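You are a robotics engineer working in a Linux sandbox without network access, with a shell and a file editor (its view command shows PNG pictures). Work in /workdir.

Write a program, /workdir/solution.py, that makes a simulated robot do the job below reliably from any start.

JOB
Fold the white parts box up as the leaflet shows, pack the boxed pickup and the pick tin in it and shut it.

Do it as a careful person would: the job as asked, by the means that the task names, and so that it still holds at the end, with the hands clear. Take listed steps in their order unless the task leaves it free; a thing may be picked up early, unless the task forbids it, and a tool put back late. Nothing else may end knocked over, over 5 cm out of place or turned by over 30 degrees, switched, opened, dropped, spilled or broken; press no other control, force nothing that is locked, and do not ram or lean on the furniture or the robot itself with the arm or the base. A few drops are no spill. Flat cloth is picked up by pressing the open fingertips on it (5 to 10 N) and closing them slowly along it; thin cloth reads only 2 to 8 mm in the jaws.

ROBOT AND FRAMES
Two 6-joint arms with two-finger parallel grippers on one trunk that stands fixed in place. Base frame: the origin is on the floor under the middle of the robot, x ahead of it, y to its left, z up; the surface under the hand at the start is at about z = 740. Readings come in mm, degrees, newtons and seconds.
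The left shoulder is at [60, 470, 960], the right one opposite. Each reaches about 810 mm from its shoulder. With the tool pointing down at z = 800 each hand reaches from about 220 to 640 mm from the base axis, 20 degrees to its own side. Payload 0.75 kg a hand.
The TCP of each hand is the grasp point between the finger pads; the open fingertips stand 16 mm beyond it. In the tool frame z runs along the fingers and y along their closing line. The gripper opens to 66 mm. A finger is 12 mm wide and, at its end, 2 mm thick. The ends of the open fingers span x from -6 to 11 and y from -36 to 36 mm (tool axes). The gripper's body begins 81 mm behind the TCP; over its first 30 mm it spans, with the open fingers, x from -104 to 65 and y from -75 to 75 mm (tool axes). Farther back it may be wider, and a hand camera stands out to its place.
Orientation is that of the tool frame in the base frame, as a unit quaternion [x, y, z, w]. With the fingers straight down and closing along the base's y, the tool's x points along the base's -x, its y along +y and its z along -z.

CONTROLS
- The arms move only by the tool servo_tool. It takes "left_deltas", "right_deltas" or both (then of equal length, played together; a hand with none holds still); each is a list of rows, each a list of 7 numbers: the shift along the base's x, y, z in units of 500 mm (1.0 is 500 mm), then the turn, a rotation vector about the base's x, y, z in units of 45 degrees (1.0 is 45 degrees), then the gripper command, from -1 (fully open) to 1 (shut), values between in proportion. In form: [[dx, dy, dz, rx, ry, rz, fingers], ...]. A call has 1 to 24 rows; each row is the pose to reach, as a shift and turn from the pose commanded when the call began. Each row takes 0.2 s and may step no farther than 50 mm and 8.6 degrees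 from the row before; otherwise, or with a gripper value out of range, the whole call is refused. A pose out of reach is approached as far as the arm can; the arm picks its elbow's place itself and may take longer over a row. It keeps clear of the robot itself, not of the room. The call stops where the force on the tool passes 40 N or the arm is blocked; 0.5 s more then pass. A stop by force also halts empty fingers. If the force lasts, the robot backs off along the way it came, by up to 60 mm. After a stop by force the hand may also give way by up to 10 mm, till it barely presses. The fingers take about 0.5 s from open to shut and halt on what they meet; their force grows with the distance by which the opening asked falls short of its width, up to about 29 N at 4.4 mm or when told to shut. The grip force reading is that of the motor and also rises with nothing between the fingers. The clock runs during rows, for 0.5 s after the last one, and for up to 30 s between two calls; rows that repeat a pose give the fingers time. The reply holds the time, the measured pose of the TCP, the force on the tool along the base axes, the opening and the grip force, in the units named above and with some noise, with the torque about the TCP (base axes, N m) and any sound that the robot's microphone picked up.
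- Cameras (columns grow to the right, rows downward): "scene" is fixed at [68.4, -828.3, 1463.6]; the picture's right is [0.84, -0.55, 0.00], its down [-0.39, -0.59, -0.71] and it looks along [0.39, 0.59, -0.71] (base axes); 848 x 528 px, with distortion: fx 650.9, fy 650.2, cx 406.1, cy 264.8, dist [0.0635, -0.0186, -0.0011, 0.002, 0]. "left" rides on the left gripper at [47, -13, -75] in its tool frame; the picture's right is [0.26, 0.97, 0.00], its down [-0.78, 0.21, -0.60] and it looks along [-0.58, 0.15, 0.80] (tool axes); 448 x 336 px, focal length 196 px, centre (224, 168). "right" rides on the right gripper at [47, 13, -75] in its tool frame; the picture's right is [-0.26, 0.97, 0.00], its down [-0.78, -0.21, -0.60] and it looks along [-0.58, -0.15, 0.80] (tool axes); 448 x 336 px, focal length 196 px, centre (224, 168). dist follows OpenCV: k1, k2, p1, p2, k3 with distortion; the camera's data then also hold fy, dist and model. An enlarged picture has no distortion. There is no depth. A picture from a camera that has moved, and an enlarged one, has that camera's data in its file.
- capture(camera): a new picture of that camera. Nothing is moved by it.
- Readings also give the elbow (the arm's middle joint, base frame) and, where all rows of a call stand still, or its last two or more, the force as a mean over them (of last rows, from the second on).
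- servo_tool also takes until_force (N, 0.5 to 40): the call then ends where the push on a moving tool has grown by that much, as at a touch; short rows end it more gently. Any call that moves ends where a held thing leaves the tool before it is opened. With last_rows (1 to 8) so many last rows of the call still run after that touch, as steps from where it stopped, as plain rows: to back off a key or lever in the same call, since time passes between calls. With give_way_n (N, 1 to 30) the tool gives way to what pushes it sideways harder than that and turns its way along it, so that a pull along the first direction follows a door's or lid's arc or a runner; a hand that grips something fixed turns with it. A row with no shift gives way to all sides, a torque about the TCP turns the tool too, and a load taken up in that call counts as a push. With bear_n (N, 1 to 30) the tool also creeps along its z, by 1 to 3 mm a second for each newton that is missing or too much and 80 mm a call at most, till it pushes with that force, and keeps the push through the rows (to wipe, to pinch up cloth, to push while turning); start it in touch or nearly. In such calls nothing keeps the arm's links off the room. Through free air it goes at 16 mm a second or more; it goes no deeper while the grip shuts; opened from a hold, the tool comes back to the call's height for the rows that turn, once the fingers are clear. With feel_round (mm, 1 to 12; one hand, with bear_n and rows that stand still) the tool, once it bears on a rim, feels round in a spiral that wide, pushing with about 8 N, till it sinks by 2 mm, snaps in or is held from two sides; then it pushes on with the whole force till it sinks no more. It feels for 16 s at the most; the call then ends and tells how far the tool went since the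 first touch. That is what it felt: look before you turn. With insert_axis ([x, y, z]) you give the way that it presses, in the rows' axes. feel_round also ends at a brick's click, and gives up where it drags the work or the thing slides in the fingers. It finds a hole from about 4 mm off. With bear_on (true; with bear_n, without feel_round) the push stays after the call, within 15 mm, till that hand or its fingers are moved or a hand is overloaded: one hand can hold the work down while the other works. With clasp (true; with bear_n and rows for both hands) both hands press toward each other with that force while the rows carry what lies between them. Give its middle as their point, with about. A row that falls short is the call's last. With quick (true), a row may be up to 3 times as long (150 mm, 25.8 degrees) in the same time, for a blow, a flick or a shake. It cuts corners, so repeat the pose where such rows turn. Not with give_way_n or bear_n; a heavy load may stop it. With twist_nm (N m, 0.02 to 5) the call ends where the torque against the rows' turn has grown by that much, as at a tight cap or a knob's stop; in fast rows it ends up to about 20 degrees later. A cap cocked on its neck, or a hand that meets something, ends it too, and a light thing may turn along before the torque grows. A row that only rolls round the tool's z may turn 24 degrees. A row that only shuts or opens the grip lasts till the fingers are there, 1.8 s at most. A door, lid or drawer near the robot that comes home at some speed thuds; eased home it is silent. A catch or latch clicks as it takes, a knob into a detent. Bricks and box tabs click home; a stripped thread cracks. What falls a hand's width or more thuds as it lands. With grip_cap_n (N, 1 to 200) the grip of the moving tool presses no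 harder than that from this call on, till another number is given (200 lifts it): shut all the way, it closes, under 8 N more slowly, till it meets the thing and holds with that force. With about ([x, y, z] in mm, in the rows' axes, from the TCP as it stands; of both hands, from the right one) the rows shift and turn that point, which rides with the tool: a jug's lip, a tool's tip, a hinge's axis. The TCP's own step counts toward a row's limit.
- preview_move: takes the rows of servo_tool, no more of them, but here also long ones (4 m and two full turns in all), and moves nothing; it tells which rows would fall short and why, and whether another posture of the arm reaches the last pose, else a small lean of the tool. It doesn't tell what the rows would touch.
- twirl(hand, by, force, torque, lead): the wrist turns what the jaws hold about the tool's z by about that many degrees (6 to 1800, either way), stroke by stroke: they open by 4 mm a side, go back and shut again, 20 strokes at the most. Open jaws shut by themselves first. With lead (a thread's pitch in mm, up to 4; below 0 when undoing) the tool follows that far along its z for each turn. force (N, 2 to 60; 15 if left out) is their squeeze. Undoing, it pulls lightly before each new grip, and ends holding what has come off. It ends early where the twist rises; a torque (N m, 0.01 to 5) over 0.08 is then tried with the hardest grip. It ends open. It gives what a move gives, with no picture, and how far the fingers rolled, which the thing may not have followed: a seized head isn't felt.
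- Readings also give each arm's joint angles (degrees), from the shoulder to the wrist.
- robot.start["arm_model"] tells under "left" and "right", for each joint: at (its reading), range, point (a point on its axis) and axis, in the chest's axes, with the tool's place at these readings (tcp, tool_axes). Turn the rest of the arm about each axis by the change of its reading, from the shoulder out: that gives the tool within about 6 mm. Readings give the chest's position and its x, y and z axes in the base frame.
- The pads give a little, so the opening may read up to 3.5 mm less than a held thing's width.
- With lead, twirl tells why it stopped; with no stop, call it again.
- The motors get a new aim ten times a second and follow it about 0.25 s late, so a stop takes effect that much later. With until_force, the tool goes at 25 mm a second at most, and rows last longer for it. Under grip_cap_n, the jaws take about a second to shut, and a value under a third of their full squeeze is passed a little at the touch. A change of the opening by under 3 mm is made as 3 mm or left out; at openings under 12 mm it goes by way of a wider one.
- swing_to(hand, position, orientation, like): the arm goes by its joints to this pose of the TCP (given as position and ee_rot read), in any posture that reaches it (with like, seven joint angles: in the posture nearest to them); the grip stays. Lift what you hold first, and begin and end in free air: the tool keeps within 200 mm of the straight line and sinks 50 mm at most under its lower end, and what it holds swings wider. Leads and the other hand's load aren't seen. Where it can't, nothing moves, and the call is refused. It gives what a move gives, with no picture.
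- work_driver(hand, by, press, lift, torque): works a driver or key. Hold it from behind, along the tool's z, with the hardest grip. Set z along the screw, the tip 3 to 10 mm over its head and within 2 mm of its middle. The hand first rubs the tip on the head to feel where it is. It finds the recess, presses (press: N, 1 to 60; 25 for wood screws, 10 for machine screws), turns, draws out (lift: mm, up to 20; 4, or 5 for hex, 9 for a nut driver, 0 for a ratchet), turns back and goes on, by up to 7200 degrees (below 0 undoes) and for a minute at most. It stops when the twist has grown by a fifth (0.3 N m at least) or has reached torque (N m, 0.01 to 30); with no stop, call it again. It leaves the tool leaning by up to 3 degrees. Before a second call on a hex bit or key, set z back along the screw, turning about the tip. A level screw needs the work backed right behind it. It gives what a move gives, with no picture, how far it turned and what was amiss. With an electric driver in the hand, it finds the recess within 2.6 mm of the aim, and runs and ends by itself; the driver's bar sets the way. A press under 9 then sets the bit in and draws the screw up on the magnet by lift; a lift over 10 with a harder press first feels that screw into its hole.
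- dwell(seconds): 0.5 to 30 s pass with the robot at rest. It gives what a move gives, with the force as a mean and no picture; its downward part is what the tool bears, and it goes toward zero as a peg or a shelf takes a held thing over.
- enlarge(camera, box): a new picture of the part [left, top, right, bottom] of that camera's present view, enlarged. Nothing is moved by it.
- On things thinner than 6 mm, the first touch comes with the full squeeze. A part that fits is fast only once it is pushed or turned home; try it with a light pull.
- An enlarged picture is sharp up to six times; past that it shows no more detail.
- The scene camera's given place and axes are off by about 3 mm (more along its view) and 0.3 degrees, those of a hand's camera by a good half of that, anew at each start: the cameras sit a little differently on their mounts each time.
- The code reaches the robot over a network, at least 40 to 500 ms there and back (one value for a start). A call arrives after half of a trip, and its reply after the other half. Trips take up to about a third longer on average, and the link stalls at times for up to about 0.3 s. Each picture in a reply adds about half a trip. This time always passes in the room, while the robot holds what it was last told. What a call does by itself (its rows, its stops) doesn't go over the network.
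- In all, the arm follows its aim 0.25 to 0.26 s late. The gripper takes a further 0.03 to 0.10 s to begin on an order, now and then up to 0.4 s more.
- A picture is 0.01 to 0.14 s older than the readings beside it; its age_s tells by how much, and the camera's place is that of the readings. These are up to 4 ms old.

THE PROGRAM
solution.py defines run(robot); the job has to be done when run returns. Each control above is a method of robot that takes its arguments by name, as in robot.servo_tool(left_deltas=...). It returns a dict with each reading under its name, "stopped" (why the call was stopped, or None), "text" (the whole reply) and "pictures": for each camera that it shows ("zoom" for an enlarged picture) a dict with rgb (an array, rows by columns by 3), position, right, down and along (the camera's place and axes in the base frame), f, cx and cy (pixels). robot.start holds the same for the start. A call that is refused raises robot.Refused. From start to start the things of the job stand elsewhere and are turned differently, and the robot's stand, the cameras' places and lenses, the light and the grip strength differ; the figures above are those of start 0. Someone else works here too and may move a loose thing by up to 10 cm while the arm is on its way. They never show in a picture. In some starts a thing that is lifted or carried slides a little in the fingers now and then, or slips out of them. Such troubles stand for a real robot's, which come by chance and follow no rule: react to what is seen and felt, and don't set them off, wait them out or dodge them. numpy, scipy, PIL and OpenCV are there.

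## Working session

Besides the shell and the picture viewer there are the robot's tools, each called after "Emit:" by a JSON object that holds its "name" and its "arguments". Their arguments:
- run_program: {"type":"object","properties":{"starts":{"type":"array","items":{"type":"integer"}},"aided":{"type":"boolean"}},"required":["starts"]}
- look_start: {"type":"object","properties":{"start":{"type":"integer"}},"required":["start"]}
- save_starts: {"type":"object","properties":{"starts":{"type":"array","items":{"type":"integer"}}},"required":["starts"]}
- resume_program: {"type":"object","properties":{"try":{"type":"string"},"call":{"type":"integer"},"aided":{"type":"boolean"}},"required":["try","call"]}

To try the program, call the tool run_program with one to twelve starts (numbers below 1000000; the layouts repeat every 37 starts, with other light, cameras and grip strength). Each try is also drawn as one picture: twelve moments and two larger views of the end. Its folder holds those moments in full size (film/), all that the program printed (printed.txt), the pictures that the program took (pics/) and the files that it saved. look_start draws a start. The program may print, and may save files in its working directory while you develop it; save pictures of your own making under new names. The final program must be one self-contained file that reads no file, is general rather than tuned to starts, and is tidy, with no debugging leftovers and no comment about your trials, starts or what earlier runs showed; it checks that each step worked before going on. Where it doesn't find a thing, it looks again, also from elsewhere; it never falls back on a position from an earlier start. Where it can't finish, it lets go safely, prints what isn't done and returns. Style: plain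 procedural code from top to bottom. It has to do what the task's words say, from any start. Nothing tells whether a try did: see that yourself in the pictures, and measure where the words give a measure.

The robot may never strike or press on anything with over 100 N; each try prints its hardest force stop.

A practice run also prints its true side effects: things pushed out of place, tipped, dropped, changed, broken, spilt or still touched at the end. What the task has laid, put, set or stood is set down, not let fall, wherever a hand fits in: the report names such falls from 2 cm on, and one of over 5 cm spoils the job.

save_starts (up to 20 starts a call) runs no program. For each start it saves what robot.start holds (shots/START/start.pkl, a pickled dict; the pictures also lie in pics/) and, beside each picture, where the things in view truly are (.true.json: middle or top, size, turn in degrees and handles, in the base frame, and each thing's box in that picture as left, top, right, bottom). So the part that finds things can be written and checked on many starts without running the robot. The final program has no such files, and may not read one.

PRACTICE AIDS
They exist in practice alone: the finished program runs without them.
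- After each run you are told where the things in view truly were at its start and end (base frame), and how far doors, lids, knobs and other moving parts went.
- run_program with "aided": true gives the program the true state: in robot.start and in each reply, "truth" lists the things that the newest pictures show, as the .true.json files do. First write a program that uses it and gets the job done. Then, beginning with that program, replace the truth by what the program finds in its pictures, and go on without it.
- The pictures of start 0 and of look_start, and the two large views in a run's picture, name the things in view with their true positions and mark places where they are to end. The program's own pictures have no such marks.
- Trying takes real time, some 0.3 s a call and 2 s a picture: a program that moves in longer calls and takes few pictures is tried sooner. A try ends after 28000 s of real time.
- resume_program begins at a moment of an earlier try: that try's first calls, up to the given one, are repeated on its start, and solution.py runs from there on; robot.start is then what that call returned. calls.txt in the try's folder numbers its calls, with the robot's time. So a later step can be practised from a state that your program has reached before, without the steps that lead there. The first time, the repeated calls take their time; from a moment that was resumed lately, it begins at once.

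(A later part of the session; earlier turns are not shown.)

```bash
cd /workdir; cat src/f_fold.py
```

```text
# ---------------------------------------------------------------- sliding the blank

def slide(goal, force):
    """Press closed fingertips on the blank and slide it toward a place (x, y, turn); turning takes both hands.
    False if they are stopped."""
    shift, spin = np.r_[goal[:2] - MEAN[:2], 0] @ turn(0, 0, MEAN[2]), np.clip(goal[2] - MEAN[2], -35, 35)
    front = [(0, 110), (0, 165), (55, 110), (55, 165)] if angle('front') + angle('top') < 2 else []
    empty = not any(packed(item) for item in PLACES)

    def grip(hand, spots):
        return easiest(hand, holds(hand, spots), lambda option: [
            (point, option[1], tip_of(), 0) for point in (option[0], turn(0, 0, spin) @ option[0] + shift)])

    grips = {'left': grip('left', front + [(0, 20), (35, 20)] * empty), 'right': grip('right', [(0, -210), (0, -160), (35, -210)])}
    if abs(spin) < 2.5 or min(margin for margin, _ in grips.values()) < 3:
        spin = 0.
        grips = {'right': grip('right', [(0, -20), (35, -20)] * empty + [(0, -160), (0, -210)])}
        if grips['right'][0] < 3:
            grips = {'left': grip('left', [(0, -20), (35, -20)] * empty + front)}
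    log('  slide', MEAN[:3], goal, {hand: round(grip[0]) for hand, grip in grips.items()})  # DEV
    count, plans = int(max(2, (np.linalg.norm(shift) + 4 * abs(spin)) / 8)), {}
    for hand, (margin, hold) in grips.items():
        if margin < 0:
            raise Failed('no hand can slide the box')
        touch_down(hand, *hold, lowest_tip(hold[1]), 0, force)
    for hand, (_, (point, R)) in grips.items():
        path = [turn(0, 0, part * spin) @ point + part * shift for part in np.linspace(0, 1, count + 1)]
        plans[hand] = [step_at(hand, b, R, lowest_tip(R), 0, force * (.45 * unit(b - a) - UP)) for a, b in zip(path, path[1:])]
        plans[hand].append(step_at(hand, path[-1], R, lowest_tip(R), 0, -force * UP))
    done = play(plans)
    for hand in grips: rep('  slid', hand)  # DEV
    lift_off(*grips)
    if done:
        MEAN[PLACE] = goal[0], goal[1], MEAN[2] + spin
    return done


def work_x(panel=''):
    """The floor's x for work on a panel: well on the bench, and for the far ones well off the leaflet."""
    room = NOW['leaflet'][cells([(540, y) for y in range(-280, 80, 20)])].min() if panel.startswith('far') else 99
    return max(392 - np.clip(50 - room, 0, 36), NOW['edge'] + 98)


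def bring_to(y, panel=''):
    """Slide the blank, square to the bench, to where a panel is in reach."""
    goal = np.array([work_x(panel), y, 0])
    if not panel.startswith('far') and NOW['leaflet'][cells(in_box(np.vstack(panel_corners())) + goal)].min() < 5:
        goal[1] = max(y, FRONT_WORK)
    along = np.mean(PANELS[panel][3], 0)[1] if panel.startswith('near') else 0
    force, anew = 9., NOW.pop('retrying', False)
    for attempt in range(8):
        miss = MEAN[PLACE] - goal
        too_near = miss[0] - along * sin(miss[2]) < -12
        if (np.abs(miss) < [12, 20, 6]).all() and not too_near and (attempt or not anew):
            return
        let_go()
        inside = {item: in_box(PLACES[item][[0, 1, 3]]) for item in PLACES if packed(item)}
        if not slide(goal + [6 * (too_near and along != 0), 0, 0], force):
            force = max(4, force - 3)
        park(*HANDS)
        find_blank()
        for item, spot in inside.items():
            PLACES[item][:2] = MEAN[:2] + (turn(0, 0, MEAN[2]) @ spot)[:2]
    raise Failed('the box does not slide to its place')


# ---------------------------------------------------------------- folding with one hand
# One fingertip presses on the card inside a crease. The other takes the panel by its cut edge,
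# and the hand rolls about the first. Card springs back to about 0.6 of a fold, so it takes a
# few bites, and the last one folds the panel far over.

PINCHES = {     # crease: a point on it, the way out from it, the panel's width
    'far side': ((86.5, -15), (1, 0), 51.7), 'near side': ((-86.5, -15), (-1, 0), 51.7),
    'far wing': ((82.5, -222), (1, 0), 44.), 'near wing': ((-82.5, -222), (-1, 0), 44.),
    'flap': ((0, -287), (0, -1), 44.7), 'top': ((0, 132.5), (0, 1), 56.8)}


def bite(hand, crease, fold, overfold):
    """Roll up a panel that stands at the angle fold, a high one to overfold; gives where it should come to rest."""
    hinge, out, width = PINCHES[crease]
    out = np.r_[out, 0.]
    reach, depth = width * cos(fold) + HALF_CARD * sin(fold), max(0, width * sin(fold) - 3)
    spare = 5 if fold < 55 else 9
    inset = np.clip(FULL - spare - reach, 5, 8 if fold < 10 else 45)
    most = min(42, np.degrees(np.arctan2(27, inset)))
    anchor = np.r_[hinge, 2 * HALF_CARD] - inset * out
    gap = min(FULL, inset + reach + spare)

    def sticking(roll):
        """The panel's angle while its edge stays on the finger where it was taken."""
        return roll + np.degrees(np.arcsin(min(.95, (depth + inset * sin(roll)) / width)))

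    def span(roll, fold):
        """The opening at which the outer finger holds the panel at an angle."""
        if fold - roll < 90:
            return width * cos(fold - roll) + HALF_CARD * sin(fold - roll) + inset * cos(roll) - 3 * sin(roll)
        return (HALF_CARD + inset * sin(fold) + 3.3 * cos(fold)) / sin(fold - roll)

    def pose(option, roll, gap):
        finger, sideways = option
        tip = tip_of(gap, finger) + [6 * finger * np.sign(sideways), 0, 0]
        return anchor, leaning(out, finger, -roll, sideways), tip, gap

    def steps(stages, squeeze):
        return {hand: [step_at(hand, *pose(option, roll, gap)[:3], max(0, gap - squeeze), (roll / 14 - 17) * UP)
                       for roll, gap in stages]}

    rolling = [(roll, span(roll, sticking(roll))) for roll in np.linspace(0, most, 18)]
    while -width * cos(overfold) > inset - 2 + (width * sin(overfold) - HALF_CARD) * sin(most) / cos(most):
        overfold -= 1
    closing = [(most, gap) for gap in np.linspace(rolling[-1][1], span(most, overfold), 9)[1:]] if fold > 32 else []
    option = choose(hand, SIDEWAYS, lambda option: [pose(option, *stage) for stage in [(0, gap)] + rolling[5::4] + closing[-1:]],
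                    least=-4 * (crease == 'near wing'))
    tilt = -2.8 if fold < 4 else 0
    touch_down(hand, *pose(option, tilt, gap), 17)
    rep(f'bite {crease} {fold:.0f}', hand, pose(option, 0, gap)[2])  # DEV
    if not closing:
        play(steps([(tilt, inset + reach)], FULL), grip_cap_n=10.5)
        log(f'  gripped {opening(hand)} expected {inset + reach:.1f}')  # DEV
        for part in (rolling[:6], rolling[6:9], rolling[9:12], rolling[12:]) if fold < 12 else [rolling[1::2]]:
            play(steps(part, FULL))
            if fold < 12: rep('   roll', hand, pose(option, 0, opening(hand))[2])  # DEV
    elif play(steps([(0, inset + reach)] + rolling[1::2], 2), grip_cap_n=10):
        play(steps(closing, 2), grip_cap_n=18)
    rep(f'done inset {inset:.0f}', hand, pose(option, 0, opening(hand))[2])  # DEV
    tip = pose(option, 0, FULL)[2]
    for _ in range(3):
        gap = min(FULL, opening(hand) + 2)
        anchor, R = tool_in_box(hand, pose(option, 0, gap)[2])
        plan = [step_at(hand, anchor, R, pose(option, 0, gap)[2], gap, -5 * UP)
                for gap in np.linspace(gap, FULL, 2 + int((FULL - gap) / 7))[1:]]
        plan = line(hand, anchor + 3 * UP, R, tip, FULL, after=plan + plan[-1:])
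        away = above(hand, anchor - 45 * R[:, 2] + 45 * UP, R, tip, 0)
        if play({hand: line(hand, away, R, tip, FULL, pace=20, after=plan)}):
            break
    return max(fold, .6 * (overfold if closing else sticking(most)) - 6)


def fold_up(hand, crease, goal, overfold, y):
    """Bite after bite, till the panel rests at the goal's angle or higher."""
    for attempt in itertools.count():
        if angle(crease) >= goal:
            return
        if attempt == 8:
            raise Failed(f'the {crease} does not stay up')
        bring_to(y, crease)
        fold = angle(crease)
        rest = bite(hand, crease, fold, overfold)
        ears = {ear: (-26, angle(ear), 4) for ear in carried_by(crease)[1:] if rest > 60}
        measure(hand, **{crease: (max(fold - 15, -2), rest, min(rest + 14, 97))}, **ears)


def curl_inner_wall():
    """Two bites bend the inner wall up far enough for a fingertip to get under it."""
    for _ in range(5):
        fold = angle('top') + angle('inner')
        if fold >= 13:
            return
        bring_to(FRONT_WORK)
        bite('left', 'top', fold, 100)
        expect(FOLD['top'], 4 if fold < 4 else 9, .5)
        measure('left', inner=(-10, angle('top'), 30))
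    raise Failed('the inner wall does not come up')


# ---------------------------------------------------------------- folding with both hands

def press_side(hand, side, overfold):
    """Closed fingertips press a standing side wall far over, so that it springs back to upright; gives how far."""
    s = 1 if side == 'far' else -1
    inward = np.array([-s, 0, 0.])

    def pose(R, fold, force):
        along, across = sin(fold) * UP - cos(fold) * inward, sin(fold) * inward + cos(fold) * UP
        return np.array([s * 86.5, -15, HALF_CARD]) + 43 * along - HALF_CARD * across, R, tip_of(), 0, force * across

    start = min(52, angle(side + ' side') - 18)
    options = [(abs(lean) / 3 + abs(back) / 3, turn(lean, 0, 0) @ turn(0, back, 0) @ turn(0, 0, yaw) @ DOWN)
               for lean in (0, 12, 24) for back in (0, -12) for yaw in (90, -90)]
    R = choose(hand, options, lambda R: [pose(R, fold, 0)[:4] for fold in (start, 170)])
    fly(hand, *pose(R, start, 0)[:4], check=True)
    play({hand: through(hand, [pose(R, *stage) for stage in ((70, 0), (90, .5), (110, 1.5), (130, 2.5), (145, 4))])})
    for force in range(5, 27, 2):
        free = play({hand: through(hand, [pose(R, overfold + 2, force)])})
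        u, _, z = tool_in_box(hand, tip_of())[0]
        fold = 183 - np.degrees(np.arctan2(z - HALF_CARD, 86.5 - abs(u)))
        if force > 12: rep(f'press {side} {force} {fold:.1f}', hand)  # DEV
        if not free or fold > overfold - .7:
            break
    play({hand: through(hand, [pose(R, *stage) for stage in ((150, 2), (130, 1), (110, 0), (90, 0), (65, 0))])})
    play({hand: rise(hand, 95)})
    measure(hand, **{side + ' side': (68, 89, 98)}, **{f'{side} {end} ear': (-44, -26, 0) for end in ('front', 'back')})
    return fold


def fold_ear(hand, side, end):
    """Low down, the outer finger sweeps an ear in; then the inner one pinches it flat to the side wall."""
    s, e = (1 if side == 'far' else -1), (1 if end == 'front' else -1)
    inward, onward = np.array([-s, 0, 0.]), np.array([0, e, 0.])
    ear = f'{side} {end} ear'

    def pose(option, outer, fold, gap, force=0.):
        """One finger's corner on the ear's outer face; the inner one has the other outside the wall."""
        finger, lean = option
        along, across = sin(fold) * inward + cos(fold) * onward, cos(fold) * inward - sin(fold) * onward
        point = np.array([s * 86.5, e * 79, 9.5 + 15 * sin(lean)]) + 44 * along - HALF_CARD * across
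        gap += 0 if outer else 44 * sin(fold)
        R = leaning(inward, finger, -4 if outer else 4, s * e * lean)
        tip = tip_of(gap, finger if outer else -finger) - [6 * np.sign(onward @ R[:, 0]), 0, 0]
        return point, R, tip, gap, force * across

    sweep = [(True, min(angle(ear), -28) - 24, 44), (True, 0, 36, .5)] + [(True, fold, 30, 1.2) for fold in range(20, 101, 20)]
    sweep += [(True, fold, 30) for fold in (80, 55, 30)]
    pinch = [(False, max(angle(ear), 50) - 25, 17)] + [(False, fold, 9, 1) for fold in (60, 80, 100)]
    pinch += [(False, 120, 6), (False, 140, 4), (False, 158, 2), (False, 175, 0), (False, 176, 0), (False, 177, 0)]
    pinch += [(False, 150, 8), (False, 120, 12), (False, 95, 14), (False, 70, 15)]
    stroke = sweep if angle(ear) < 42 else pinch
    options = [(abs(lean - 20) / 2, (finger, lean)) for finger in (1, -1) for lean in (12, 20, 28)]
    option = choose(hand, options, lambda option: [pose(option, *stage)[:4] for stage in stroke[::3]])
    fly(hand, *pose(option, *stroke[0])[:4], height=80, check=True)
    for first in range(1, len(stroke), 3):
        for _ in range(2):
            if play({hand: through(hand, [pose(option, *stage) for stage in stroke[first:first + 3]])}, grip_cap_n=15):
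                break
            if first > 6:
                break
        rep(ear, hand, pose(option, *stroke[first:first + 3][-1])[2])  # DEV
    play({hand: rise(hand, 95)})
    wall = {side + ' side': (78, angle(side + ' side'), 94)}
    measure(hand, **wall, **{ear: (-36, 53, 70) if stroke is sweep else (30, 95, 104)})


def on_inner_wall(option, folds, along, force=0., off=0., low=14.):
    """One fingertip on the inner wall's outer face, some way along from its crease; the other backs the front wall, low down."""
    finger, sideways = option
    frames = panel_frames(np.r_[folds, np.zeros(11)])
    axes, shift = frames['inner']
    point = axes @ [0, 139.5 + along, -HALF_CARD] + shift + off * FRONTWARD
    across, up = 83.1 - point[1], point[2] - low
    if sum(folds) < 165:
        lean, gap = np.interp(folds[0], [0, 60], [42, 55]), np.interp(folds[0], [15, 75], [0, FULL])
    else:
        lean, gap = np.clip(np.degrees(np.arctan2(up, across)), 0, 55), min(FULL, np.hypot(up, across))
    return point, leaning(FRONTWARD, finger, lean, sideways), tip_of(gap, finger), gap, force * axes[:, 2]


def on_front_wall(option, fold, force=0., off=0.):
    """The lower fingertip on the front wall's outer face, with the upper one well over the inner wall."""
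    finger, sideways = option
    axes, shift = frames_with(front=fold)['front']
    point = axes @ [0, 81.6 + 36, -HALF_CARD] + shift + off * FRONTWARD
    return point, leaning(FRONTWARD, finger, 55, sideways), tip_of(FULL, -finger), FULL, force * axes[:, 2]


def stroke_front(hand, stages, folds=()):
    """Push the front wall through some folds, if any, then the inner wall through some stages."""
    def poses(option):
        return [on_front_wall(option, *fold) for fold in folds] + [on_inner_wall(option, *stage) for stage in stages]

    option = choose(hand, SIDEWAYS, lambda option: [pose[:4] for pose in poses(option)[::3]], frames_with(front=90, top=90, inner=90))
    fly(hand, *poses(option)[0][:4], check=True)
    follow(hand, poses(option)[1:], grip_cap_n=200)
    return option


def raise_front(hand):
    """A fingertip under the curled inner wall raises the front wall, far enough for it to stay half up."""
    front, top, inner = now = angle('front'), angle('top'), angle('inner')
    stages = [(now, 36, 0, 32), (now, 36, .5, 8)]
    stages += [((fold, top + 9, inner + 14), 36, 1.5) for fold in (15, 30, 45, 60, 74, 86) if fold > front]
    stroke_front(hand, stages + [((fold, top + 3, inner + 4), 36) for fold in (58, 28)])
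    play({hand: rise(hand, 140)})
    expect(FOLD['top'], top + 5, 2)
    measure(hand, front=(front, 44, 60), inner=(inner - 8, inner + 3, inner + 20))


def break_wall_top(hand):
    """Clamp the inner wall and the narrow top together and bend them over, so that the top's crease gives.
    It would else stay stiff and leave all the fold to its neighbour."""
    def pose(option, front, top, inner, gap, along=3.):
        finger, sideways = option
        frames = frames_with(front=front, top=top, inner=inner)
        axes, shift = frames['top' if along < 7 else 'inner']
        R = leaning(FRONTWARD, finger, 90 - front - top - inner, sideways)
        return axes @ [0, 132.5 + along, 0] + shift, R, tip_of() + [6 * finger * np.sign(sideways), 0, 0], gap, NO_PUSH

    front, top, inner = now = angle('front'), angle('top'), angle('inner')
    bent = [(40, fold, 0, 0) for fold in (35, 50) if fold > top + inner] + [(35, 65, 0, 0), (30, 80, 0, 0)]
    stages = [(*now, 56, 75), (*now, 46, 30), (*now, 30), (front, top + inner, 0, 0)] + bent
    stages += [(38, 55, 0, 0), (42, 40, 4, 0), (42, 38, 8, 44), (42, 38, 8, 56, 75)]
    option = choose(hand, SIDEWAYS, lambda option: [pose(option, *stage)[:4] for stage in stages])
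    fly(hand, *pose(option, *stages[0])[:4], height=130)
    follow(hand, [pose(option, *stage) for stage in stages[1:]], grip_cap_n=200)
    expect(FOLD['inner'], min(inner, 12), 3)
    measure(hand, front=(25, 42, 56), top=(0, 40, 56))


def pinch_front(hand, finger, sideways):
    """Close the double wall. The hand rocks as it squeezes, to lift the tabs, which would else wedge on the floor."""
    height = tool_in_box(hand, tip_of(opening(hand), finger))[0][2]

    def rock(lean, gap):
        point = np.array([0, 83.1 - max(gap, min(opening(hand), gap + 12), 8) / 2, height])
        play({hand: line(hand, point, leaning(FRONTWARD, finger, lean, sideways), tip_of(), gap, least=4)})
        fine(f'pinch {lean}')  # DEV

    for lean, gap in ((-2, 28), (2, 20), (6, 12), (6, 0), (0, 0)):
        rock(lean, gap)
    for _ in range(4):
        if opening(hand) > 9.5:
            for lean in (-6, 0, 7, 0):
                rock(lean, 0)
    return height


def roll_front(hand):
    """Roll the inner wall over the ears, pinch the double wall and drag its tabs into their slots; False if it does not close."""
    front, top, inner = now = angle('front'), angle('top'), angle('inner')
    if top + inner < 75:
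        folds, stages = [], [(now, 22, 0, 25), (now, 22, .5, 5)]
        stages += [((fold, top + 5, inner + 5), 22, 1.5) for fold in (62, 76) if fold > front]
        stages += [((86, max(top + 5, 42), 32), 22, 2), ((87, 60, 32), 23, 3), ((87, 78, 32), 26, 3), ((88, 86, 38), 34, 2)]
    else:
        folds = [(40, 0, 36), (40, 0), (55, 1), (72, 2), (90, 3.5)]
        stages = [((90, 50, 38), 32, 0, 0, 32), ((90, 64, 48), 36, .5, 0, 28), ((90, 74, 50), 40, 1, 0, 20)]
    finger, sideways = stroke_front(hand, stages + [((90, 84, 52), 43), ((90, 86, 64), 43)], folds)
    point, R = np.array([0, 78.5, pinch_front(hand, finger, sideways)]), leaning(FRONTWARD, finger, 0, sideways)
    closed = 6 < opening(hand) < 11
    if closed:
        for down, force, squeeze in ((0, 8, 18), (2, 14, 18), (4, 16, 14), (6, 14, 10)):
            play({hand: line(hand, point - down * UP, R, tip_of(), 0, -force * UP, least=5)}, grip_cap_n=squeeze)
            fine('drag')  # DEV
        play({hand: line(hand, point - 6 * UP, R, tip_of(), 30, -6 * UP, least=3)})
    else:
        play({hand: line(hand, point, R, tip_of(), 56, least=5)})
    play({hand: rise(hand, 95)})
    fine('up')  # DEV
    return closed


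def lock_front(hand):
    """Press the top of the double wall square over each tab; True if both have clicked into their slots."""
    for u in (47, -47):
        point = np.array([u, 76.5, 55.])
        R = choose(hand, postures(hand, point, (-90, 90)), lambda R: [(point, R, tip_of(), 0)])
        touch_down(hand, point, R, lowest_tip(R), 0, 3)
        for force in (12, 20, 25, 25):
            if not play({hand: line(hand, point, R, lowest_tip(R), 0, -force * UP, least=5)}):
                break
        fine('lock')  # DEV
        lift_off(hand)
    return NOW['clicks'] >= 2
```

```bash
cd /workdir; cat src/b_see.py; cat src/dev.py
```

```text
# ---------------------------------------------------------------- seeing the blank
# One Kalman filter holds the blank's place, its creases, each arm's joint and camera errors and
# the scene camera's error. Pictures correct it through the blank's cut edges.

PLACE = np.arange(3)
FOLD = {name: 3 + i for i, name in enumerate(CREASES)}
ERRORS = {'left': np.arange(17, 29), 'right': np.arange(29, 41), 'scene': np.arange(41, 47)}
JITTER = np.arange(47, 53)
ARM_SPREAD = [1.2, .5, .5, 3, 3, 3] + [2] * 3 + [.2] * 3
MEAN = np.zeros(53)
COVARIANCE = np.diag(np.square([30, 30, 5] + [.05] * 14 + ARM_SPREAD * 2 + [4] * 3 + [.3] * 3 + [1] * 6))


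def expect(index, value, spread):
    """Forget what was known about some of the filter's values."""
    index = np.atleast_1d(index)
    if value is not None:
        MEAN[index] = value
    COVARIANCE[index, :] = COVARIANCE[:, index] = 0
    COVARIANCE[index, index] = np.square(spread)


def angle(crease):
    return MEAN[FOLD[crease]]


def doubt(crease):
    return np.sqrt(COVARIANCE[FOLD[crease], FOLD[crease]])


def frames_with(**folds):
    """The panels' frames with some creases at other angles than now."""
    return panel_frames([folds.get(crease, angle(crease)) for crease in CREASES])


def box_pose(x=MEAN):
    return np.array([x[0], x[1], BENCH]), turn(0, 0, x[2])


def in_box(points):
    origin, axes = box_pose()
    return (np.asarray(points, float) - origin) @ axes


def camera_axes(picture):
    return np.array(picture['position'], float), np.array([picture[k] for k in ('right', 'down', 'along')], float).T


def camera_pose(picture, x=MEAN):
    """True place and axes of a picture's camera, in the base frame."""
    camera = picture['camera']
    error = x[ERRORS[camera]]
    if camera == 'scene':
        eye, R = camera_axes(picture)
        return eye + error[:3], turn(error[3:]) @ R
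    p, R = forward(camera, picture['joints'] + error[:6])[:2]
    place, axes = NOW['mount'][camera]
    return p + R @ (place + error[6:9]), R @ turn(error[9:]) @ axes


def pixels(picture, seen):
    """Pixels of points given in the camera's axes."""
    depth = np.maximum(seen[..., 2], 1e-3)
    x, y = seen[..., 0] / depth, seen[..., 1] / depth
    if picture.get('dist') is not None:
        k1, k2, p1, p2, k3 = picture['dist']
        r2 = np.minimum(x * x + y * y, 2)
        gain = 1 + r2 * (k1 + r2 * (k2 + r2 * k3))
        x, y = x * gain + 2 * p1 * x * y + p2 * (r2 + 2 * x * x), y * gain + p1 * (r2 + 2 * y * y) + 2 * p2 * x * y
    return np.stack([picture['cx'] - .5 + picture['f'] * x,
                     picture['cy'] - .5 + picture.get('fy', picture['f']) * y], -1)


def project(picture, points):
    eye, R = camera_pose(picture)
    return pixels(picture, (points - eye) @ R)


def sample(image, xy):
    xy = np.asarray(xy, np.float32)
    rows = xy.reshape(-1, xy.shape[-2], 2)
    return cv2.remap(image, rows[..., 0], rows[..., 1], cv2.INTER_LINEAR).reshape(xy.shape[:-1] + image.shape[2:])


def behind_robot(picture):
    """Mask of the pixels that the arms cover, by their joint angles."""
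    mask, (eye, R) = np.zeros(picture['grey'].shape, np.uint8), camera_pose(picture)
    ball = np.array([unit(way) for way in itertools.product((-1, 0, 1), repeat=3) if any(way)])
    for hand in HANDS:
        middles, radii = arm_balls(hand, picture['camera'] == hand)
        for seen in (middles[:, None] + radii[:, None, None] * ball - eye) @ R:
            if (seen[:, 2] > .2 * np.linalg.norm(seen, axis=1)).all():
                cv2.fillConvexPoly(mask, cv2.convexHull(np.int32(pixels(picture, seen))), 1)
    return mask


def prepare(picture, camera):
    """Add the joint readings, a grey image and masks of what the dark robot leaves free."""
    picture = dict(picture, camera=camera)
    if camera != 'scene':
        (eye, R), (place, axes) = camera_axes(picture), NOW['mount'][camera]
        picture['joints'] = inverse(camera, eye - R @ axes.T @ place, R @ axes.T)
    rgb = np.asarray(picture['rgb'], np.float32)
    white = np.percentile(rgb.min(2), 95)
    picture['grey'] = cv2.GaussianBlur(rgb.min(2), (0, 0), .7) / white
    dark = cv2.morphologyEx(np.uint8(rgb.max(2) < .3 * white), cv2.MORPH_OPEN, np.ones((9, 9), np.uint8))
    dark |= behind_robot(picture) & (cv2.blur(rgb.max(2), (5, 5)) < .5 * white)
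    for name, size in (('free', 9), ('open', 1)):
        picture[name] = np.pad(1 - np.float32(cv2.dilate(dark, np.ones((size, size), np.uint8)))[2:-2, 2:-2], 2)
    return picture


def photo(camera, middle=None, half=0):
    """A picture; of the scene camera, enlarged round a point if one is given."""
    if middle is None:
        reply = NOW['robot'].capture(camera=camera)
        note(reply)  # DEV
        return prepare(reply['pictures'][camera], camera)
    corners = project(NOW['overview'], middle + half * np.array([(a, b, 0) for a in (-1, 1) for b in (-1, 1)]))
    centre, size = corners.mean(0), np.array(NOW['overview']['grey'].shape[::-1])
    extent = size * min(1, (np.ptp(corners, axis=0) / size).max())
    corner = np.clip(centre - extent / 2, 0, size - extent)
    reply = NOW['robot'].enlarge(camera='scene', box=[int(v) for v in np.r_[corner, corner + extent]])
    note(reply)  # DEV
    return prepare(reply['pictures']['zoom'], 'scene')


def view_of(picture, x):
    """The camera's place and axes in the box frame, and the panels' frames, by the values x."""
    (eye, R), (origin, axes) = camera_pose(picture, x), box_pose(x)
    return (eye - origin) @ axes + x[JITTER[:3]], turn(x[JITTER[3:]]) @ axes.T @ R, panel_frames(x[3:17])


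def edge_points(eye, frames):
    """The edge points on the faces that look at the eye, with tangent, outward and face normal."""
    place, along, out, face = np.zeros((4,) + EDGE_PLACE.shape)
    for name, (R, shift) in frames.items():
        own = EDGES_OF[name]
        place[own], face[own] = EDGE_PLACE[own] @ R.T + shift, R[:, 2]
        along[own], out[own] = EDGE_ALONG[own] @ R.T, EDGE_OUT[own] @ R.T
    face *= np.sign(((eye - place) * face).sum(1))[:, None]
    return place + HALF_CARD * face, along, out, face


def outlined(eye, frames):
    """The numbers of the edge points that stand out from an eye: cut edges and far-folded creases that nothing hides."""
    place, _, out, face = edge_points(eye, frames)
    beyond, inner = np.zeros((2,) + place.shape)
    for name, (R, _) in frames.items():
        beyond[EDGES_TO[name]] = inner[EDGES_OF[name]] = R[:, 2]
    corner = ((face * inner).sum(1) < 0) & ((beyond * inner).sum(1) < .4) & (((eye - place) * beyond).sum(1) > 0)
    shown = np.nonzero(EDGE_CUT | corner)[0]
    for name, (R, shift) in frames.items():
        a, e = (place[shown] - shift) @ R, (eye - shift) @ R
        part = a[:, 2] / (a[:, 2] - e[2] + 1e-9)
        normal, distance = OUTLINES[name]
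        outside = ((a[:, :2] + part[:, None] * (e - a)[:, :2]) @ normal.T - distance).max(1)
        shown = shown[(part <= 0) | (part >= 1) | (outside > 2.5) | (EDGE_PANEL[shown] == name) | (EDGE_BEYOND[shown] == name)]
    return shown


def edges_in_view(picture, x, panels):
    """Of some panels' edge points that should show: the numbers, pixels and outward image normals,
    how wide the cut looks beside each, and whether its face looks up into the light."""
    eye, R, frames = view_of(picture, x)
    shown = outlined(eye, frames)
    shown = shown[np.isin(EDGE_PANEL[shown], panels)]
    place, along, out, face = [column[shown] for column in edge_points(eye, frames)]
    seen = (place - eye) @ R
    at, distance = pixels(picture, seen), np.linalg.norm(seen, axis=1)
    normal = (pixels(picture, seen + along @ R) - at)[:, ::-1] * [1, -1]
    cut_shows = ((eye - place) * out).sum(1) > .2 * distance
    normal *= np.sign((normal * (pixels(picture, seen + (out - cut_shows[:, None] * face) @ R) - at)).sum(1))[:, None]
    normal /= np.linalg.norm(normal, axis=1)[:, None] + 1e-9
    width = ((pixels(picture, seen - 2 * HALF_CARD * face @ R) - at) * normal).sum(1).clip(0, 12) * EDGE_CUT[shown]
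    facing = cut_shows & EDGE_CUT[shown] | (((eye - place) * face).sum(1) > np.where(EDGE_CUT[shown], .06, .2) * distance)
    free = sample(picture['free'], np.clip(np.vstack([at, (0, 0)]), -9, 9999)[None])[0, :-1] > .99
    return [column[(seen[:, 2] > 15) & facing & free] for column in (shown, at, normal, width, face[:, 2] > .8)]


def contrast(picture, edges, offsets):
    """How much an edge shows at some offsets along each point's normal. The grey falls from a face
    to its cut; beyond the cut of a shaded face it may rise again."""
    _, at, normal, width, lit = edges
    along = normal[:, None, ::-1] * [1, -1]

    def fall(line):
        inside, outside = [sum(sample(picture['grey'], line + s * normal[:, None] + k * along) for k in (-1, 0, 1)) / 3
                           for s in (-1, 1)]
        return (inside - outside) * (sample(picture['free'], line) > .99), inside

    line = at[:, None] + np.asarray(offsets)[:, None] * normal[:, None]
    (drop, inside), (beyond, _) = fall(line), fall(line + width[:, None, None] * normal[:, None])
    return np.where(lit[:, None], drop * (inside > .45), drop.clip(0) - beyond.clip(None, 0))


def match(picture, edges, reach):
    """Offset of the nearest clear edge along each normal, and whether there is one."""
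    offsets = np.arange(-reach - .5, reach + .6, .5)
    shows = contrast(picture, edges, offsets)
    before, middle, after = shows[:, :-2], shows[:, 1:-1], shows[:, 2:]
    peak = (middle >= before) & (middle > after) & (middle > .045) & (before > 0) & (after > 0)
    score = peak * np.minimum(middle, .15) * np.exp(-.7 * (offsets[1:-1] / reach) ** 2)
    best = np.arange(len(shows)), score.argmax(1)
    shift = .25 * (before - after)[best] / np.minimum((before - 2 * middle + after)[best], -1e-6)
    return offsets[1:-1][best[1]] + shift, score[best] > 0


def fit_edges(picture, start, panels, reach):
    """Iterated Kalman update from the values start; gives values, covariance and what matched."""
    used = np.r_[PLACE, 3:17, ERRORS[picture['camera']], JITTER]
    prior = np.linalg.inv(COVARIANCE)
    x = start.copy()
    for reach in [r for r in (18, 12, 8, 5, 3, 2) if r <= reach]:
        edges = edges_in_view(picture, x, panels)
        shown, at, normal = edges[:3]
        if len(shown) < 10:
            return start, COVARIANCE.copy(), shown, np.zeros(len(shown), bool)
        offset, found = match(picture, edges, reach)
        J = np.zeros((len(shown), len(x)))
        for i in used:
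            eye, R, frames = view_of(picture, x + .05 * np.eye(len(x))[i])
            J[:, i] = ((pixels(picture, (edge_points(eye, frames)[0][shown] - eye) @ R) - at) * normal).sum(1) / .05
        step, scale = np.zeros(len(x)), max(reach / 4, .5)
        for _ in range(8):
            weight = found / (1 + ((offset - J @ step) / scale) ** 2) ** 2 / (4 * scale ** 2)
            covariance = np.linalg.inv(prior + J.T @ (J * weight[:, None]))
            step = covariance @ (J.T @ (weight * offset) - prior @ (x - MEAN))
        x += step
        good = found & (np.abs(offset - J @ step) < 1.2)
    return x, covariance, shown, good


def support(picture, x, panels, width):
    """By how much the edge points of some panels that lie near an edge outweigh those that do not."""
    edges, offsets = edges_in_view(picture, x, panels), np.arange(-width, width + 1.)
    near = (contrast(picture, edges, offsets) if len(edges[0]) else np.zeros((0, len(offsets)))).clip(0, .15)
    return ((near * (1 - .3 * (offsets / width) ** 2)).max(1) - .05).sum()


def scan(pictures, panels, choices, width):
    """The filter's values with all combinations of some choices (index: values), the best supported first."""
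    tries = [MEAN.copy() for _ in itertools.product(*choices.values())]
    for x, values in zip(tries, itertools.product(*choices.values())):
        x[list(choices)] = values
    return sorted(tries, key=lambda x: .01 * np.abs(x - MEAN).sum() - sum(support(p, x, panels, width) for p in pictures))


def update(picture, panels, moved):
    """Correct the filter by some panels in a picture; False, with nothing changed, if they do not fit it."""
    camera, starts = picture['camera'], [MEAN]
    expect(JITTER, 0, [.3] * 3 + [.02] * 3 if camera == 'scene' else [.4] * 3 + [.12] * 3)
    wrist = ERRORS[camera][3:6]
    if camera != 'scene' and COVARIANCE[wrist[0], wrist[0]] > 2:
        starts = scan([picture], panels, dict(zip(wrist, [range(-8, 9, 2)] * 2 + [(-5, 0, 5)])), 5)[:4]
    elif moved > 3:
        steps = np.arange(-round(moved / 2.5), round(moved / 2.5) + 1) * 5.
        starts += scan([picture], panels, {0: MEAN[0] + steps, 1: MEAN[1] + steps}, 4)[:2]
    x, covariance, shown, good = max((fit_edges(picture, start, panels, 12 if moved else 5) for start in starts),
                                     key=lambda fit: fit[3].sum())
    show_fit(picture, x, shown, good, moved)  # DEV
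    fits = good.sum() >= max(30, .45 * len(shown))
    if fits:
        MEAN[:], COVARIANCE[:] = x, covariance
    return fits


def carried_by(crease):
    """A crease's panel and all panels that hang on it."""
    return [crease] + [name for child in CREASES if PANELS[child][0] == crease for name in carried_by(child)]


def sure_panels(unsure):
    return [name for name in PANELS if not any(name in carried_by(crease) for crease in unsure)]


def look(pictures, moved=1., unsure=None):
    """Correct the filter by some pictures; False if the blank fits none of them.
    The blank may have moved by some mm, and unsure gives the least and most that some creases may be at."""
    unsure = unsure or {}
    keep_look(pictures, moved, unsure)  # DEV
    drift = np.r_[moved, moved, moved / 3, [.4] * 14, ([.03] * 6 + [0] * 6) * 2, [0] * 12]
    COVARIANCE[:] += np.diag(np.square(drift))
    fits = False
    for picture in pictures:
        fits |= update(picture, sure_panels(unsure), min(moved, 3) if fits else moved)
    if fits and unsure:
        for crease in sorted(unsure, key=CREASES.index):
            below = [other for other in carried_by(crease)[1:] if other in unsure]
            own = [name for name in carried_by(crease) if 'side' not in crease or name not in below]
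            if below and 'side' not in crease:
                pair = {FOLD[name]: np.arange(unsure[name][0], unsure[name][1] + 1, 4.) for name in (crease, below[0])}
                MEAN[:] = scan(pictures, own, pair, 4)[0]
            x = scan(pictures, own, {FOLD[crease]: np.arange(unsure[crease][0], unsure[crease][1] + 1, 2.)}, 3)[0]
            expect(FOLD[crease], x[FOLD[crease]], 5)
        for picture in pictures:
            update(picture, list(PANELS), 0)
    done_look(fits, unsure)  # DEV
    return fits


import pickle, time
from PIL import Image
np.set_printoptions(precision=1,suppress=True,linewidth=220)
DEV=dict(truth={},n=0,fresh=set(),seen=set())
def log(*a):
    with open('log.txt','a') as f: print(*a,file=f)
TRUE={'left side':'far side','right side':'near side','left front ear':'far front ear','right front ear':'near front ear','left back ear':'far back ear','right back ear':'near back ear','front wall':'front','wall top':'top','inner wall':'inner','back wall':'back','lid':'lid','left lid wing':'far wing','right lid wing':'near wing','lid flap':'flap'}
SHORT=dict(zip(TRUE.values(),'Sf Sn Eff Efn Ebf Ebn F T I B L Wf Wn P'.split()))
def note(r):
    DEV['calls']=DEV.get('calls',0)+1
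    if 'truth' in r: DEV['fresh']=set()
    if 'left_position' in r: DEV['seen']=set()
    for t in r.get('truth',[]):
        k=t['name'].replace('white parts box ',''); k=TRUE.get(k,k); DEV['truth'][k]=t; DEV['fresh'].add(k); DEV['seen'].add(k)
    if r.get('stopped'): log('   STOP',r['stopped'][:200])
    if 'left_position' in r:
        for h in HANDS:
            f=np.array(r[h+'_wrist_force'])
            if np.linalg.norm(f)>33: log(f'   force {h} #{DEV["calls"]}',f)
        for l in r['text'].split('\n'):
            if l.strip() and not l.startswith(('left_','right_','time','chest','left joints','right joints','stop','truth')): log('   >>',l[:250])
def truth():
    T=DEV['truth']
    if 'white parts box' not in T: return ''
    b=T['white parts box']
    return ' '.join(f"{v}={T[k]['now']:.0f}" for k,v in SHORT.items() if k in DEV['fresh'] and abs(T[k]['now'])>0.5)+(f" box={b['centre'][0]:.0f},{b['centre'][1]:.0f},{b['centre'][2]:.0f},{(b['yaw']%360)-180:.0f} t{b['tilt']}" if 'white parts box' in DEV['fresh'] else '')
def belief():
    sd=np.sqrt(np.diag(COVARIANCE))
    return ' '.join(f"{v}={angle(k):.0f}"+(f"~{sd[FOLD[k]]:.0f}" if sd[FOLD[k]]>1.5 else '') for k,v in SHORT.items() if abs(angle(k))>1)+f" box={MEAN[0]:.1f},{MEAN[1]:.1f},{MEAN[2]:.1f}"
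def rep(tag,hand,tip=None):
    tip=tip_of() if tip is None else tip
    p,R=tool_in_box(hand,tip); o,ax=box_pose(); p0,R0=forward(hand,ARMS[hand]['q'])[:2]; r=NOW['reply']
    log(f"{tag} {hand[0]} #{DEV.get('calls')} tip={p} miss={p-(p0+R0@tip-o)@ax} F={np.round(np.array(r[hand+'_wrist_force'])@ax).astype(int)} w={opening(hand)}/{r[hand+'_grip_force']} |",changes())
def keep(name,im):
    DEV['n']+=1; Image.fromarray(im).save(f"s{DEV['n']:03d}_{name}.png")
def overlay(c,x,shown,good):
    k=2 if c['rgb'].shape[1]<500 else 1; im=cv2.resize(np.ascontiguousarray(c['rgb']),None,fx=k,fy=k,interpolation=cv2.INTER_CUBIC)
    if len(shown):
        eye,R,fr=view_of(c,x); at=pixels(c,(edge_points(eye,fr)[0][shown]-eye)@R)
        for p,g in zip(at,good): cv2.circle(im,tuple(int(v) for v in np.round((p+.5)*k-.5)),1,(0,255,0) if g else (255,0,0),-1)
    return im
def show_fit(c,x,shown,good,moved):
    DEV.setdefault('fits',[]).append(f"{c['camera'][0]}{good.sum()}/{len(shown)}")
    if DEV.get('offline'): DEV.setdefault('ims',[]).append((c,x.copy(),shown,good))
def keep_look(pictures,moved,unsure):
    DEV['fits']=[]; DEV['before']=MEAN.copy()
    if DEV.get('offline'): return
    DEV['n']+=1
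    pickle.dump(([dict((k,v) for k,v in c.items() if k not in('grey','free','open')) for c in pictures],moved,unsure,MEAN.copy(),COVARIANCE.copy(),NOW['mount'],dict(DEV['truth']),set(DEV['seen']),{h:np.r_[joints(h),opening(h)] for h in HANDS}),open(f"p{DEV['n']:03d}.pkl",'wb'))
def done_look(fits,unsure):
    T=DEV['truth']; errs={k:angle(k)-T[k]['now'] for k in CREASES if k in DEV['seen']}
    out=f"  look{DEV['n']} {'' if fits else 'NOFIT '}{' '.join(DEV['fits'])} "+' '.join(f"{SHORT[k]}={angle(k):.0f}~{doubt(k):.0f}"+(f"({T[k]['now']:.0f})" if k in T else '') for k in CREASES if k in unsure or abs(errs.get(k,0))>4)
    if 'white parts box' in T: out+=f" box={MEAN[:3]} off={MEAN[:3]-true_place()}"
    bad=[k for k in errs if abs(errs[k])>5]
    if bad and fits: out+=' BAD'
    if DEV.get('assist') and not DEV.get('offline'):
        for k in bad: expect(FOLD[k],T[k]['now'],1.5)
    log(out); DEV['seen']=set()
def snap(name,at=(0,0,0),half=150):
    o,ax=box_pose(); c=photo('scene',o+ax@np.array(at,float),half); keep(name,c['rgb']); return c
def from_truth():
    note(NOW['robot'].start); DEV['calls']=0; b=DEV['truth']['white parts box']; MEAN[:3]=b['centre'][0],b['centre'][1],b['yaw']%360-180
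import os
def checkpoint(name):
    pickle.dump((MEAN.copy(),COVARIANCE.copy(),ARMS,{k:v for k,v in NOW.items() if k!='robot'},DEV,PLACES),open(f"cp_{name}_{DEV['calls']}.pkl",'wb')); log(f"CHECKPOINT {name} call {DEV['calls']}")
def restore(robot,run,name):
    import glob
    files=glob.glob(f'/workdir/runs/{run}*/cp_{name}*.pkl'); t=getattr(robot,'start',{}).get('time')
    cps=[pickle.load(open(f,'rb')) for f in files]
    k=int(np.argmin([abs(c[3]['reply']['time']-t) for c in cps])) if t is not None and len(cps)>1 else 0
    log('RESTORE',files[k],t,cps[k][3]['reply']['time'])
    m,c,a,n,d,pl=cps[k]; MEAN[:]=m; COVARIANCE[:]=c; ARMS.update(a); NOW.update(n,robot=robot); DEV.update(d); PLACES.update(pl)
def felt(hand,tip):
    q=joints(hand); qc=inverse(hand,*ARMS[hand]['command'])+MEAN[ERRORS[hand][:6]]; sag,fr=sag_and_friction(hand,q,ARMS[hand]['torque'])
    lead=qc+sag+ARMS[hand]['sag']-q-fr*ARMS[hand]['way']; p,R,ax,pts=forward(hand,q); J=np.cross(ax,p+R@tip-pts)/1000
    w=1/(STIFFNESS*(fr+.08)); return np.linalg.lstsq(J*w[:,None],lead*STIFFNESS*w,rcond=None)[0]@box_pose()[1]
def true_place():
    b=DEV['truth']['white parts box']; return np.array([b['centre'][0],b['centre'][1],b['yaw']%360-180.])
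def probe(hand,poses):
    p0,R0=ARMS[hand]['command']
    r=NOW['robot'].preview_move(**{hand+'_deltas':[[*map(float,(p-p0)/500),*map(float,turn_of(R@R0.T)/45),-1.] for p,R in poses]}); DEV['calls']+=1
    return r['text']
def show_room(c,bare,behind):
    im=from_above(c,c['rgb']); im[bare]=im[bare]*.7+[0,70,0]; im[behind]=im[behind]*.6+[100,0,0]; im[cells([NOW['edge'],0])[0]]=255,255,0
    keep('room',np.uint8(im[::-1,::-1].clip(0,255))); log('  edge',NOW['edge'])
def item_truth(item):
    t=DEV['truth'].get({'pickup':'boxed pickup','tin':'pick tin'}[item]); return None if t is None else np.r_[t['centre'],t['yaw'],t['tilt']]
def show_item(c,item,fits):
    log(f"  see {item} {c['camera'][0]}",[(p[:3],round(float(m),1)) for p,m in fits],'||',item_truth(item))
    if not DEV.get('offline'):
        DEV['n']+=1; pickle.dump((dict((k,v) for k,v in c.items() if k not in('grey','free','open')),MEAN.copy(),item,NOW['mount'],dict(DEV['truth'])),open(f"i{DEV['n']:03d}.pkl",'wb'))
def changes():
    T=DEV['truth']; last=DEV.setdefault('last',{}); out=[]
    for k,v in SHORT.items():
        if k in T and abs(T[k]['now']-last.get(k,0))>(.7 if k in('front','far side','near side') else 1.5): last[k]=T[k]['now']; out.append(f"{v}={last[k]:.0f}")
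    if 'white parts box' in T:
        p=np.r_[true_place(),T['white parts box']['tilt']]
        if np.abs(p-last.get('box',0)).max()>1.5: last['box']=p; out.append('box=%.0f,%.0f,%.0f t%.0f'%tuple(p))
    return ' '.join(out)

def fine(tag,hand='left'):
    T=DEV['truth']
    if 'white parts box' not in T: return
    b=T['white parts box']; r=NOW['reply']; p,R=tool_in_box(hand,tip_of())
    log(tag,f"tip={p} lean={np.degrees(np.arcsin(-R[1,2])):.1f} F={np.round(np.array(r[hand+'_wrist_force'])@box_pose()[1])} w={opening(hand)}/{r[hand+'_grip_force']}",' '.join(f"{SHORT[k]}={T[k]['now']:.1f}" for k in ('front','top','inner') if k in T),b['centre'],b['tilt'])
```

```bash
cd /workdir; grep CHECKPOINT runs/065_start123/log.txt; awk '/STEP shut/{f=1} f' runs/065_start123/log.txt | cut -c1-230; cat src/g_pack.py | head -5
```

```text
CHECKPOINT get_ready call 38
CHECKPOINT raise_sides call 316
CHECKPOINT turn_ears_in call 429
CHECKPOINT curled call 464
CHECKPOINT broken call 509
CHECKPOINT close_front call 559
CHECKPOINT raise_wings_and_flap call 795
CHECKPOINT pack call 846
CHECKPOINT raised call 884
CHECKPOINT shut call 925
STEP shut 0
  slide [392.8   8.4   2.5] [392. -55.   0.] {'right': 25}
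  look157 r87/122 I=92~2(88) box=[392.8   7.2   2.5] off=[ 3.8 -5.8 -0.5]
  slid r #855 tip=[  -4.6 -220.7    4.2] miss=[ 3.5 -1.2  0. ] F=[ 2 -1  6] w=0.0/4.0 | box=392,-33,3 t0
  look158 s396/408  box=[395.4 -38.5   2.4] off=[ 3.4 -5.5 -0.6]
  choose left margin 24 
  look159 l140/153 I=92~2(88) box=[394.4 -37.6   2.4] off=[ 2.4 -4.6 -0.6]
  hold l #863 tip=[-34.7 -11.8  28.7] miss=[0.4 1.1 0.9] F=[ 3 -4 14] w=0.0/6.0 | 
  choose right margin 22 (1, 10)
  look160 r165/175 I=92~2(88) box=[393.9 -37.1   2.4] off=[ 1.9 -4.1 -0.6]
    . r #867 tip=[  -0.7 -302.4   23.8] miss=[-0.7  0.3 -1. ] F=[1 0 1] w=36.0/0.0 | 
    . r #868 tip=[  -2.6 -296.2   12.9] miss=[-2.6 -0.2 -2. ] F=[-2 -1  2] w=28.0/0.0 | 
    . r #869 tip=[  -2.6 -295.4   12.8] miss=[-2.6  0.6 -2.1] F=[-3 -2  6] w=1.8/33.0 | 
  look161 s135/138 r74/75 s257/264 r151/160 I=92~2(88) B=24~1(25) L=1~1(-0) P=54~1(56) box=[395.1 -38.8   2. ] off=[ 3.1 -4.8 -0. ]
  choose left margin 24 
  look162 l269/315 I=92~2(88) box=[394.5 -38.6   1.9] off=[ 2.5 -4.6 -0.1]
    . l #884 tip=[-4.3 74.2 52.6] miss=[-4.3 -3.3 -1.9] F=[ 1 -3 15] w=65.6/0.1 | B=24 box=391,-30,3 t0
CHECKPOINT raised call 884
  choose right margin 23 (1, 0)
    . r #887 tip=[   1.4 -266.8   82.9] miss=[ 1.4 -2.1  2.1] F=[ 3 -2 -2] w=0.0/0.2 | 
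    . r #888 tip=[   9.4 -217.   149.1] miss=[  9.4 -10.6  11.5] F=[-3 -8  5] w=0.2/0.5 | F=90 T=94 I=85 B=42 L=8 box=393,-27,5 t0
    . r #889 tip=[  -1.2 -150.9  156.1] miss=[-1.2  1.4  5.6] F=[-2 -2  1] w=10.6/0.0 | B=47 L=26
    . r #890 tip=[  -2.1 -105.9  140.8] miss=[-2.1  1.7  2.3] F=[-3 -2  1] w=41.3/0.1 | B=60 L=28
    . r #891 tip=[ -0.4 -74.9 113.8] miss=[-0.4  2.   1.1] F=[-3 -3  1] w=65.9/0.0 | B=74 L=31
    . r #892 tip=[ -1.6 -55.3  94.9] miss=[-1.6  3.2  1.2] F=[-2 -2  2] w=65.9/0.1 | B=88 L=32
    . r #893 tip=[ -1.2 -50.6  86.9] miss=[-1.2  2.9  1.7] F=[-3 -4  3] w=63.0/0.0 | B=91 L=38
    . r #894 tip=[ -1.1 -45.4  80.4] miss=[-1.1  2.2  1.8] F=[-3 -2  4] w=60.6/0.6 | L=50
  choose left margin 12 (-1, 10)
  look163 s132/190 l10/49 T=87~2(94) I=92~2(85) L=55~1(51) box=[399.3 -35.3   2.9] off=[ 5.3 -9.3 -2.1] BAD
    . l #900 tip=[ -1.8  81.7 150.3] miss=[-1.8 -1.  -1.1] F=[-3  4  0] w=33.9/0.0 | F=90 L=51 box=394,-25,5 t0
    . l #901 tip=[ -1.1  69.8 118.5] miss=[-1.1  0.6 -1.4] F=[-3  6  3] w=33.9/0.0 | B=87 L=58 P=82
    . l #902 tip=[  4.5  65.7 114.3] miss=[4.5 3.2 0.7] F=[-3  9  5] w=33.8/0.1 | Ebf=91 Ebn=91 B=83 L=64 box=399,-29,3 t0
    . l #903 tip=[ 10.5  60.3 112.6] miss=[10.5  6.1  2.8] F=[-2 11  4] w=29.4/0.1 | L=65 P=80 box=404,-34,0 t0
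    . l #904 tip=[ 12.1  63.6 103.9] miss=[12.1  4.8  4.7] F=[1 7 7] w=29.4/0.0 | Ebf=89 Ebn=89 L=69 P=76
    . l #905 tip=[12.7 67.3 91.7] miss=[12.7  5.2  3.9] F=[1 8 6] w=29.4/0.1 | B=86 L=76 Wf=89 P=71 box=405,-36,-1 t3
  look164 s51/77 l0/22 s77/183 l16/48 T=87~2(94) I=92~2(85) L=68~5(76) P=90~5(70) Ebn=94~1(89) box=[397.  -33.6  -0.2] off=[-8.   2.4  0.8] BAD
    . l #908 tip=[12.6 69.5 81.7] miss=[12.6  5.3  3. ] F=[-2  9  5] w=29.3/0.1 | L=79 P=67
    . l #909 tip=[11.  72.4 70.9] miss=[11.   6.2  1.1] F=[2 6 4] w=25.8/0.1 | L=81 P=61 box=404,-38,0 t1
    . l #910 tip=[ 8.2 69.4 65.5] miss=[8.2 1.1 5.3] F=[2 5 7] w=22.4/3.1 | F=90 L=83 P=65 box=402,-38,0 t0
    . l #911 tip=[-1.1 51.7 74.4] miss=[-1.1 -0.8 -2.3] F=[-4  3  1] w=26.7/0.1 | F=90 B=89 P=57 box=399,-34,2 t0
    . l #912 tip=[-1.4 51.6 74.4] miss=[-1.4 -0.9 -2.2] F=[-5  4  0] w=32.6/0.4 | 
    . l #913 tip=[-1.6 51.2 74. ] miss=[-1.6 -1.7 -0.3] F=[ 7 -6 -1] w=65.9/0.2 | 
    . l #914 tip=[-1.4 53.2 64.2] miss=[-1.4 -0.7 -0.7] F=[ 1 -1  5] w=65.9/0.2 | L=86 P=35
    . l #915 tip=[-1.6 51.8 57.9] miss=[-1.6 -2.6  2.5] F=[ 1 -2  9] w=65.9/0.6 | L=90 P=-2
  contents [0, 0]
CHECKPOINT shut call 925
# ---------------------------------------------------------------- moving the things to pack

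def find_item(item):
    for picture in views(('left', 380, 200), ('left', 450, 20), ('left', 330, 330)):
        if see_item(picture, item):
```

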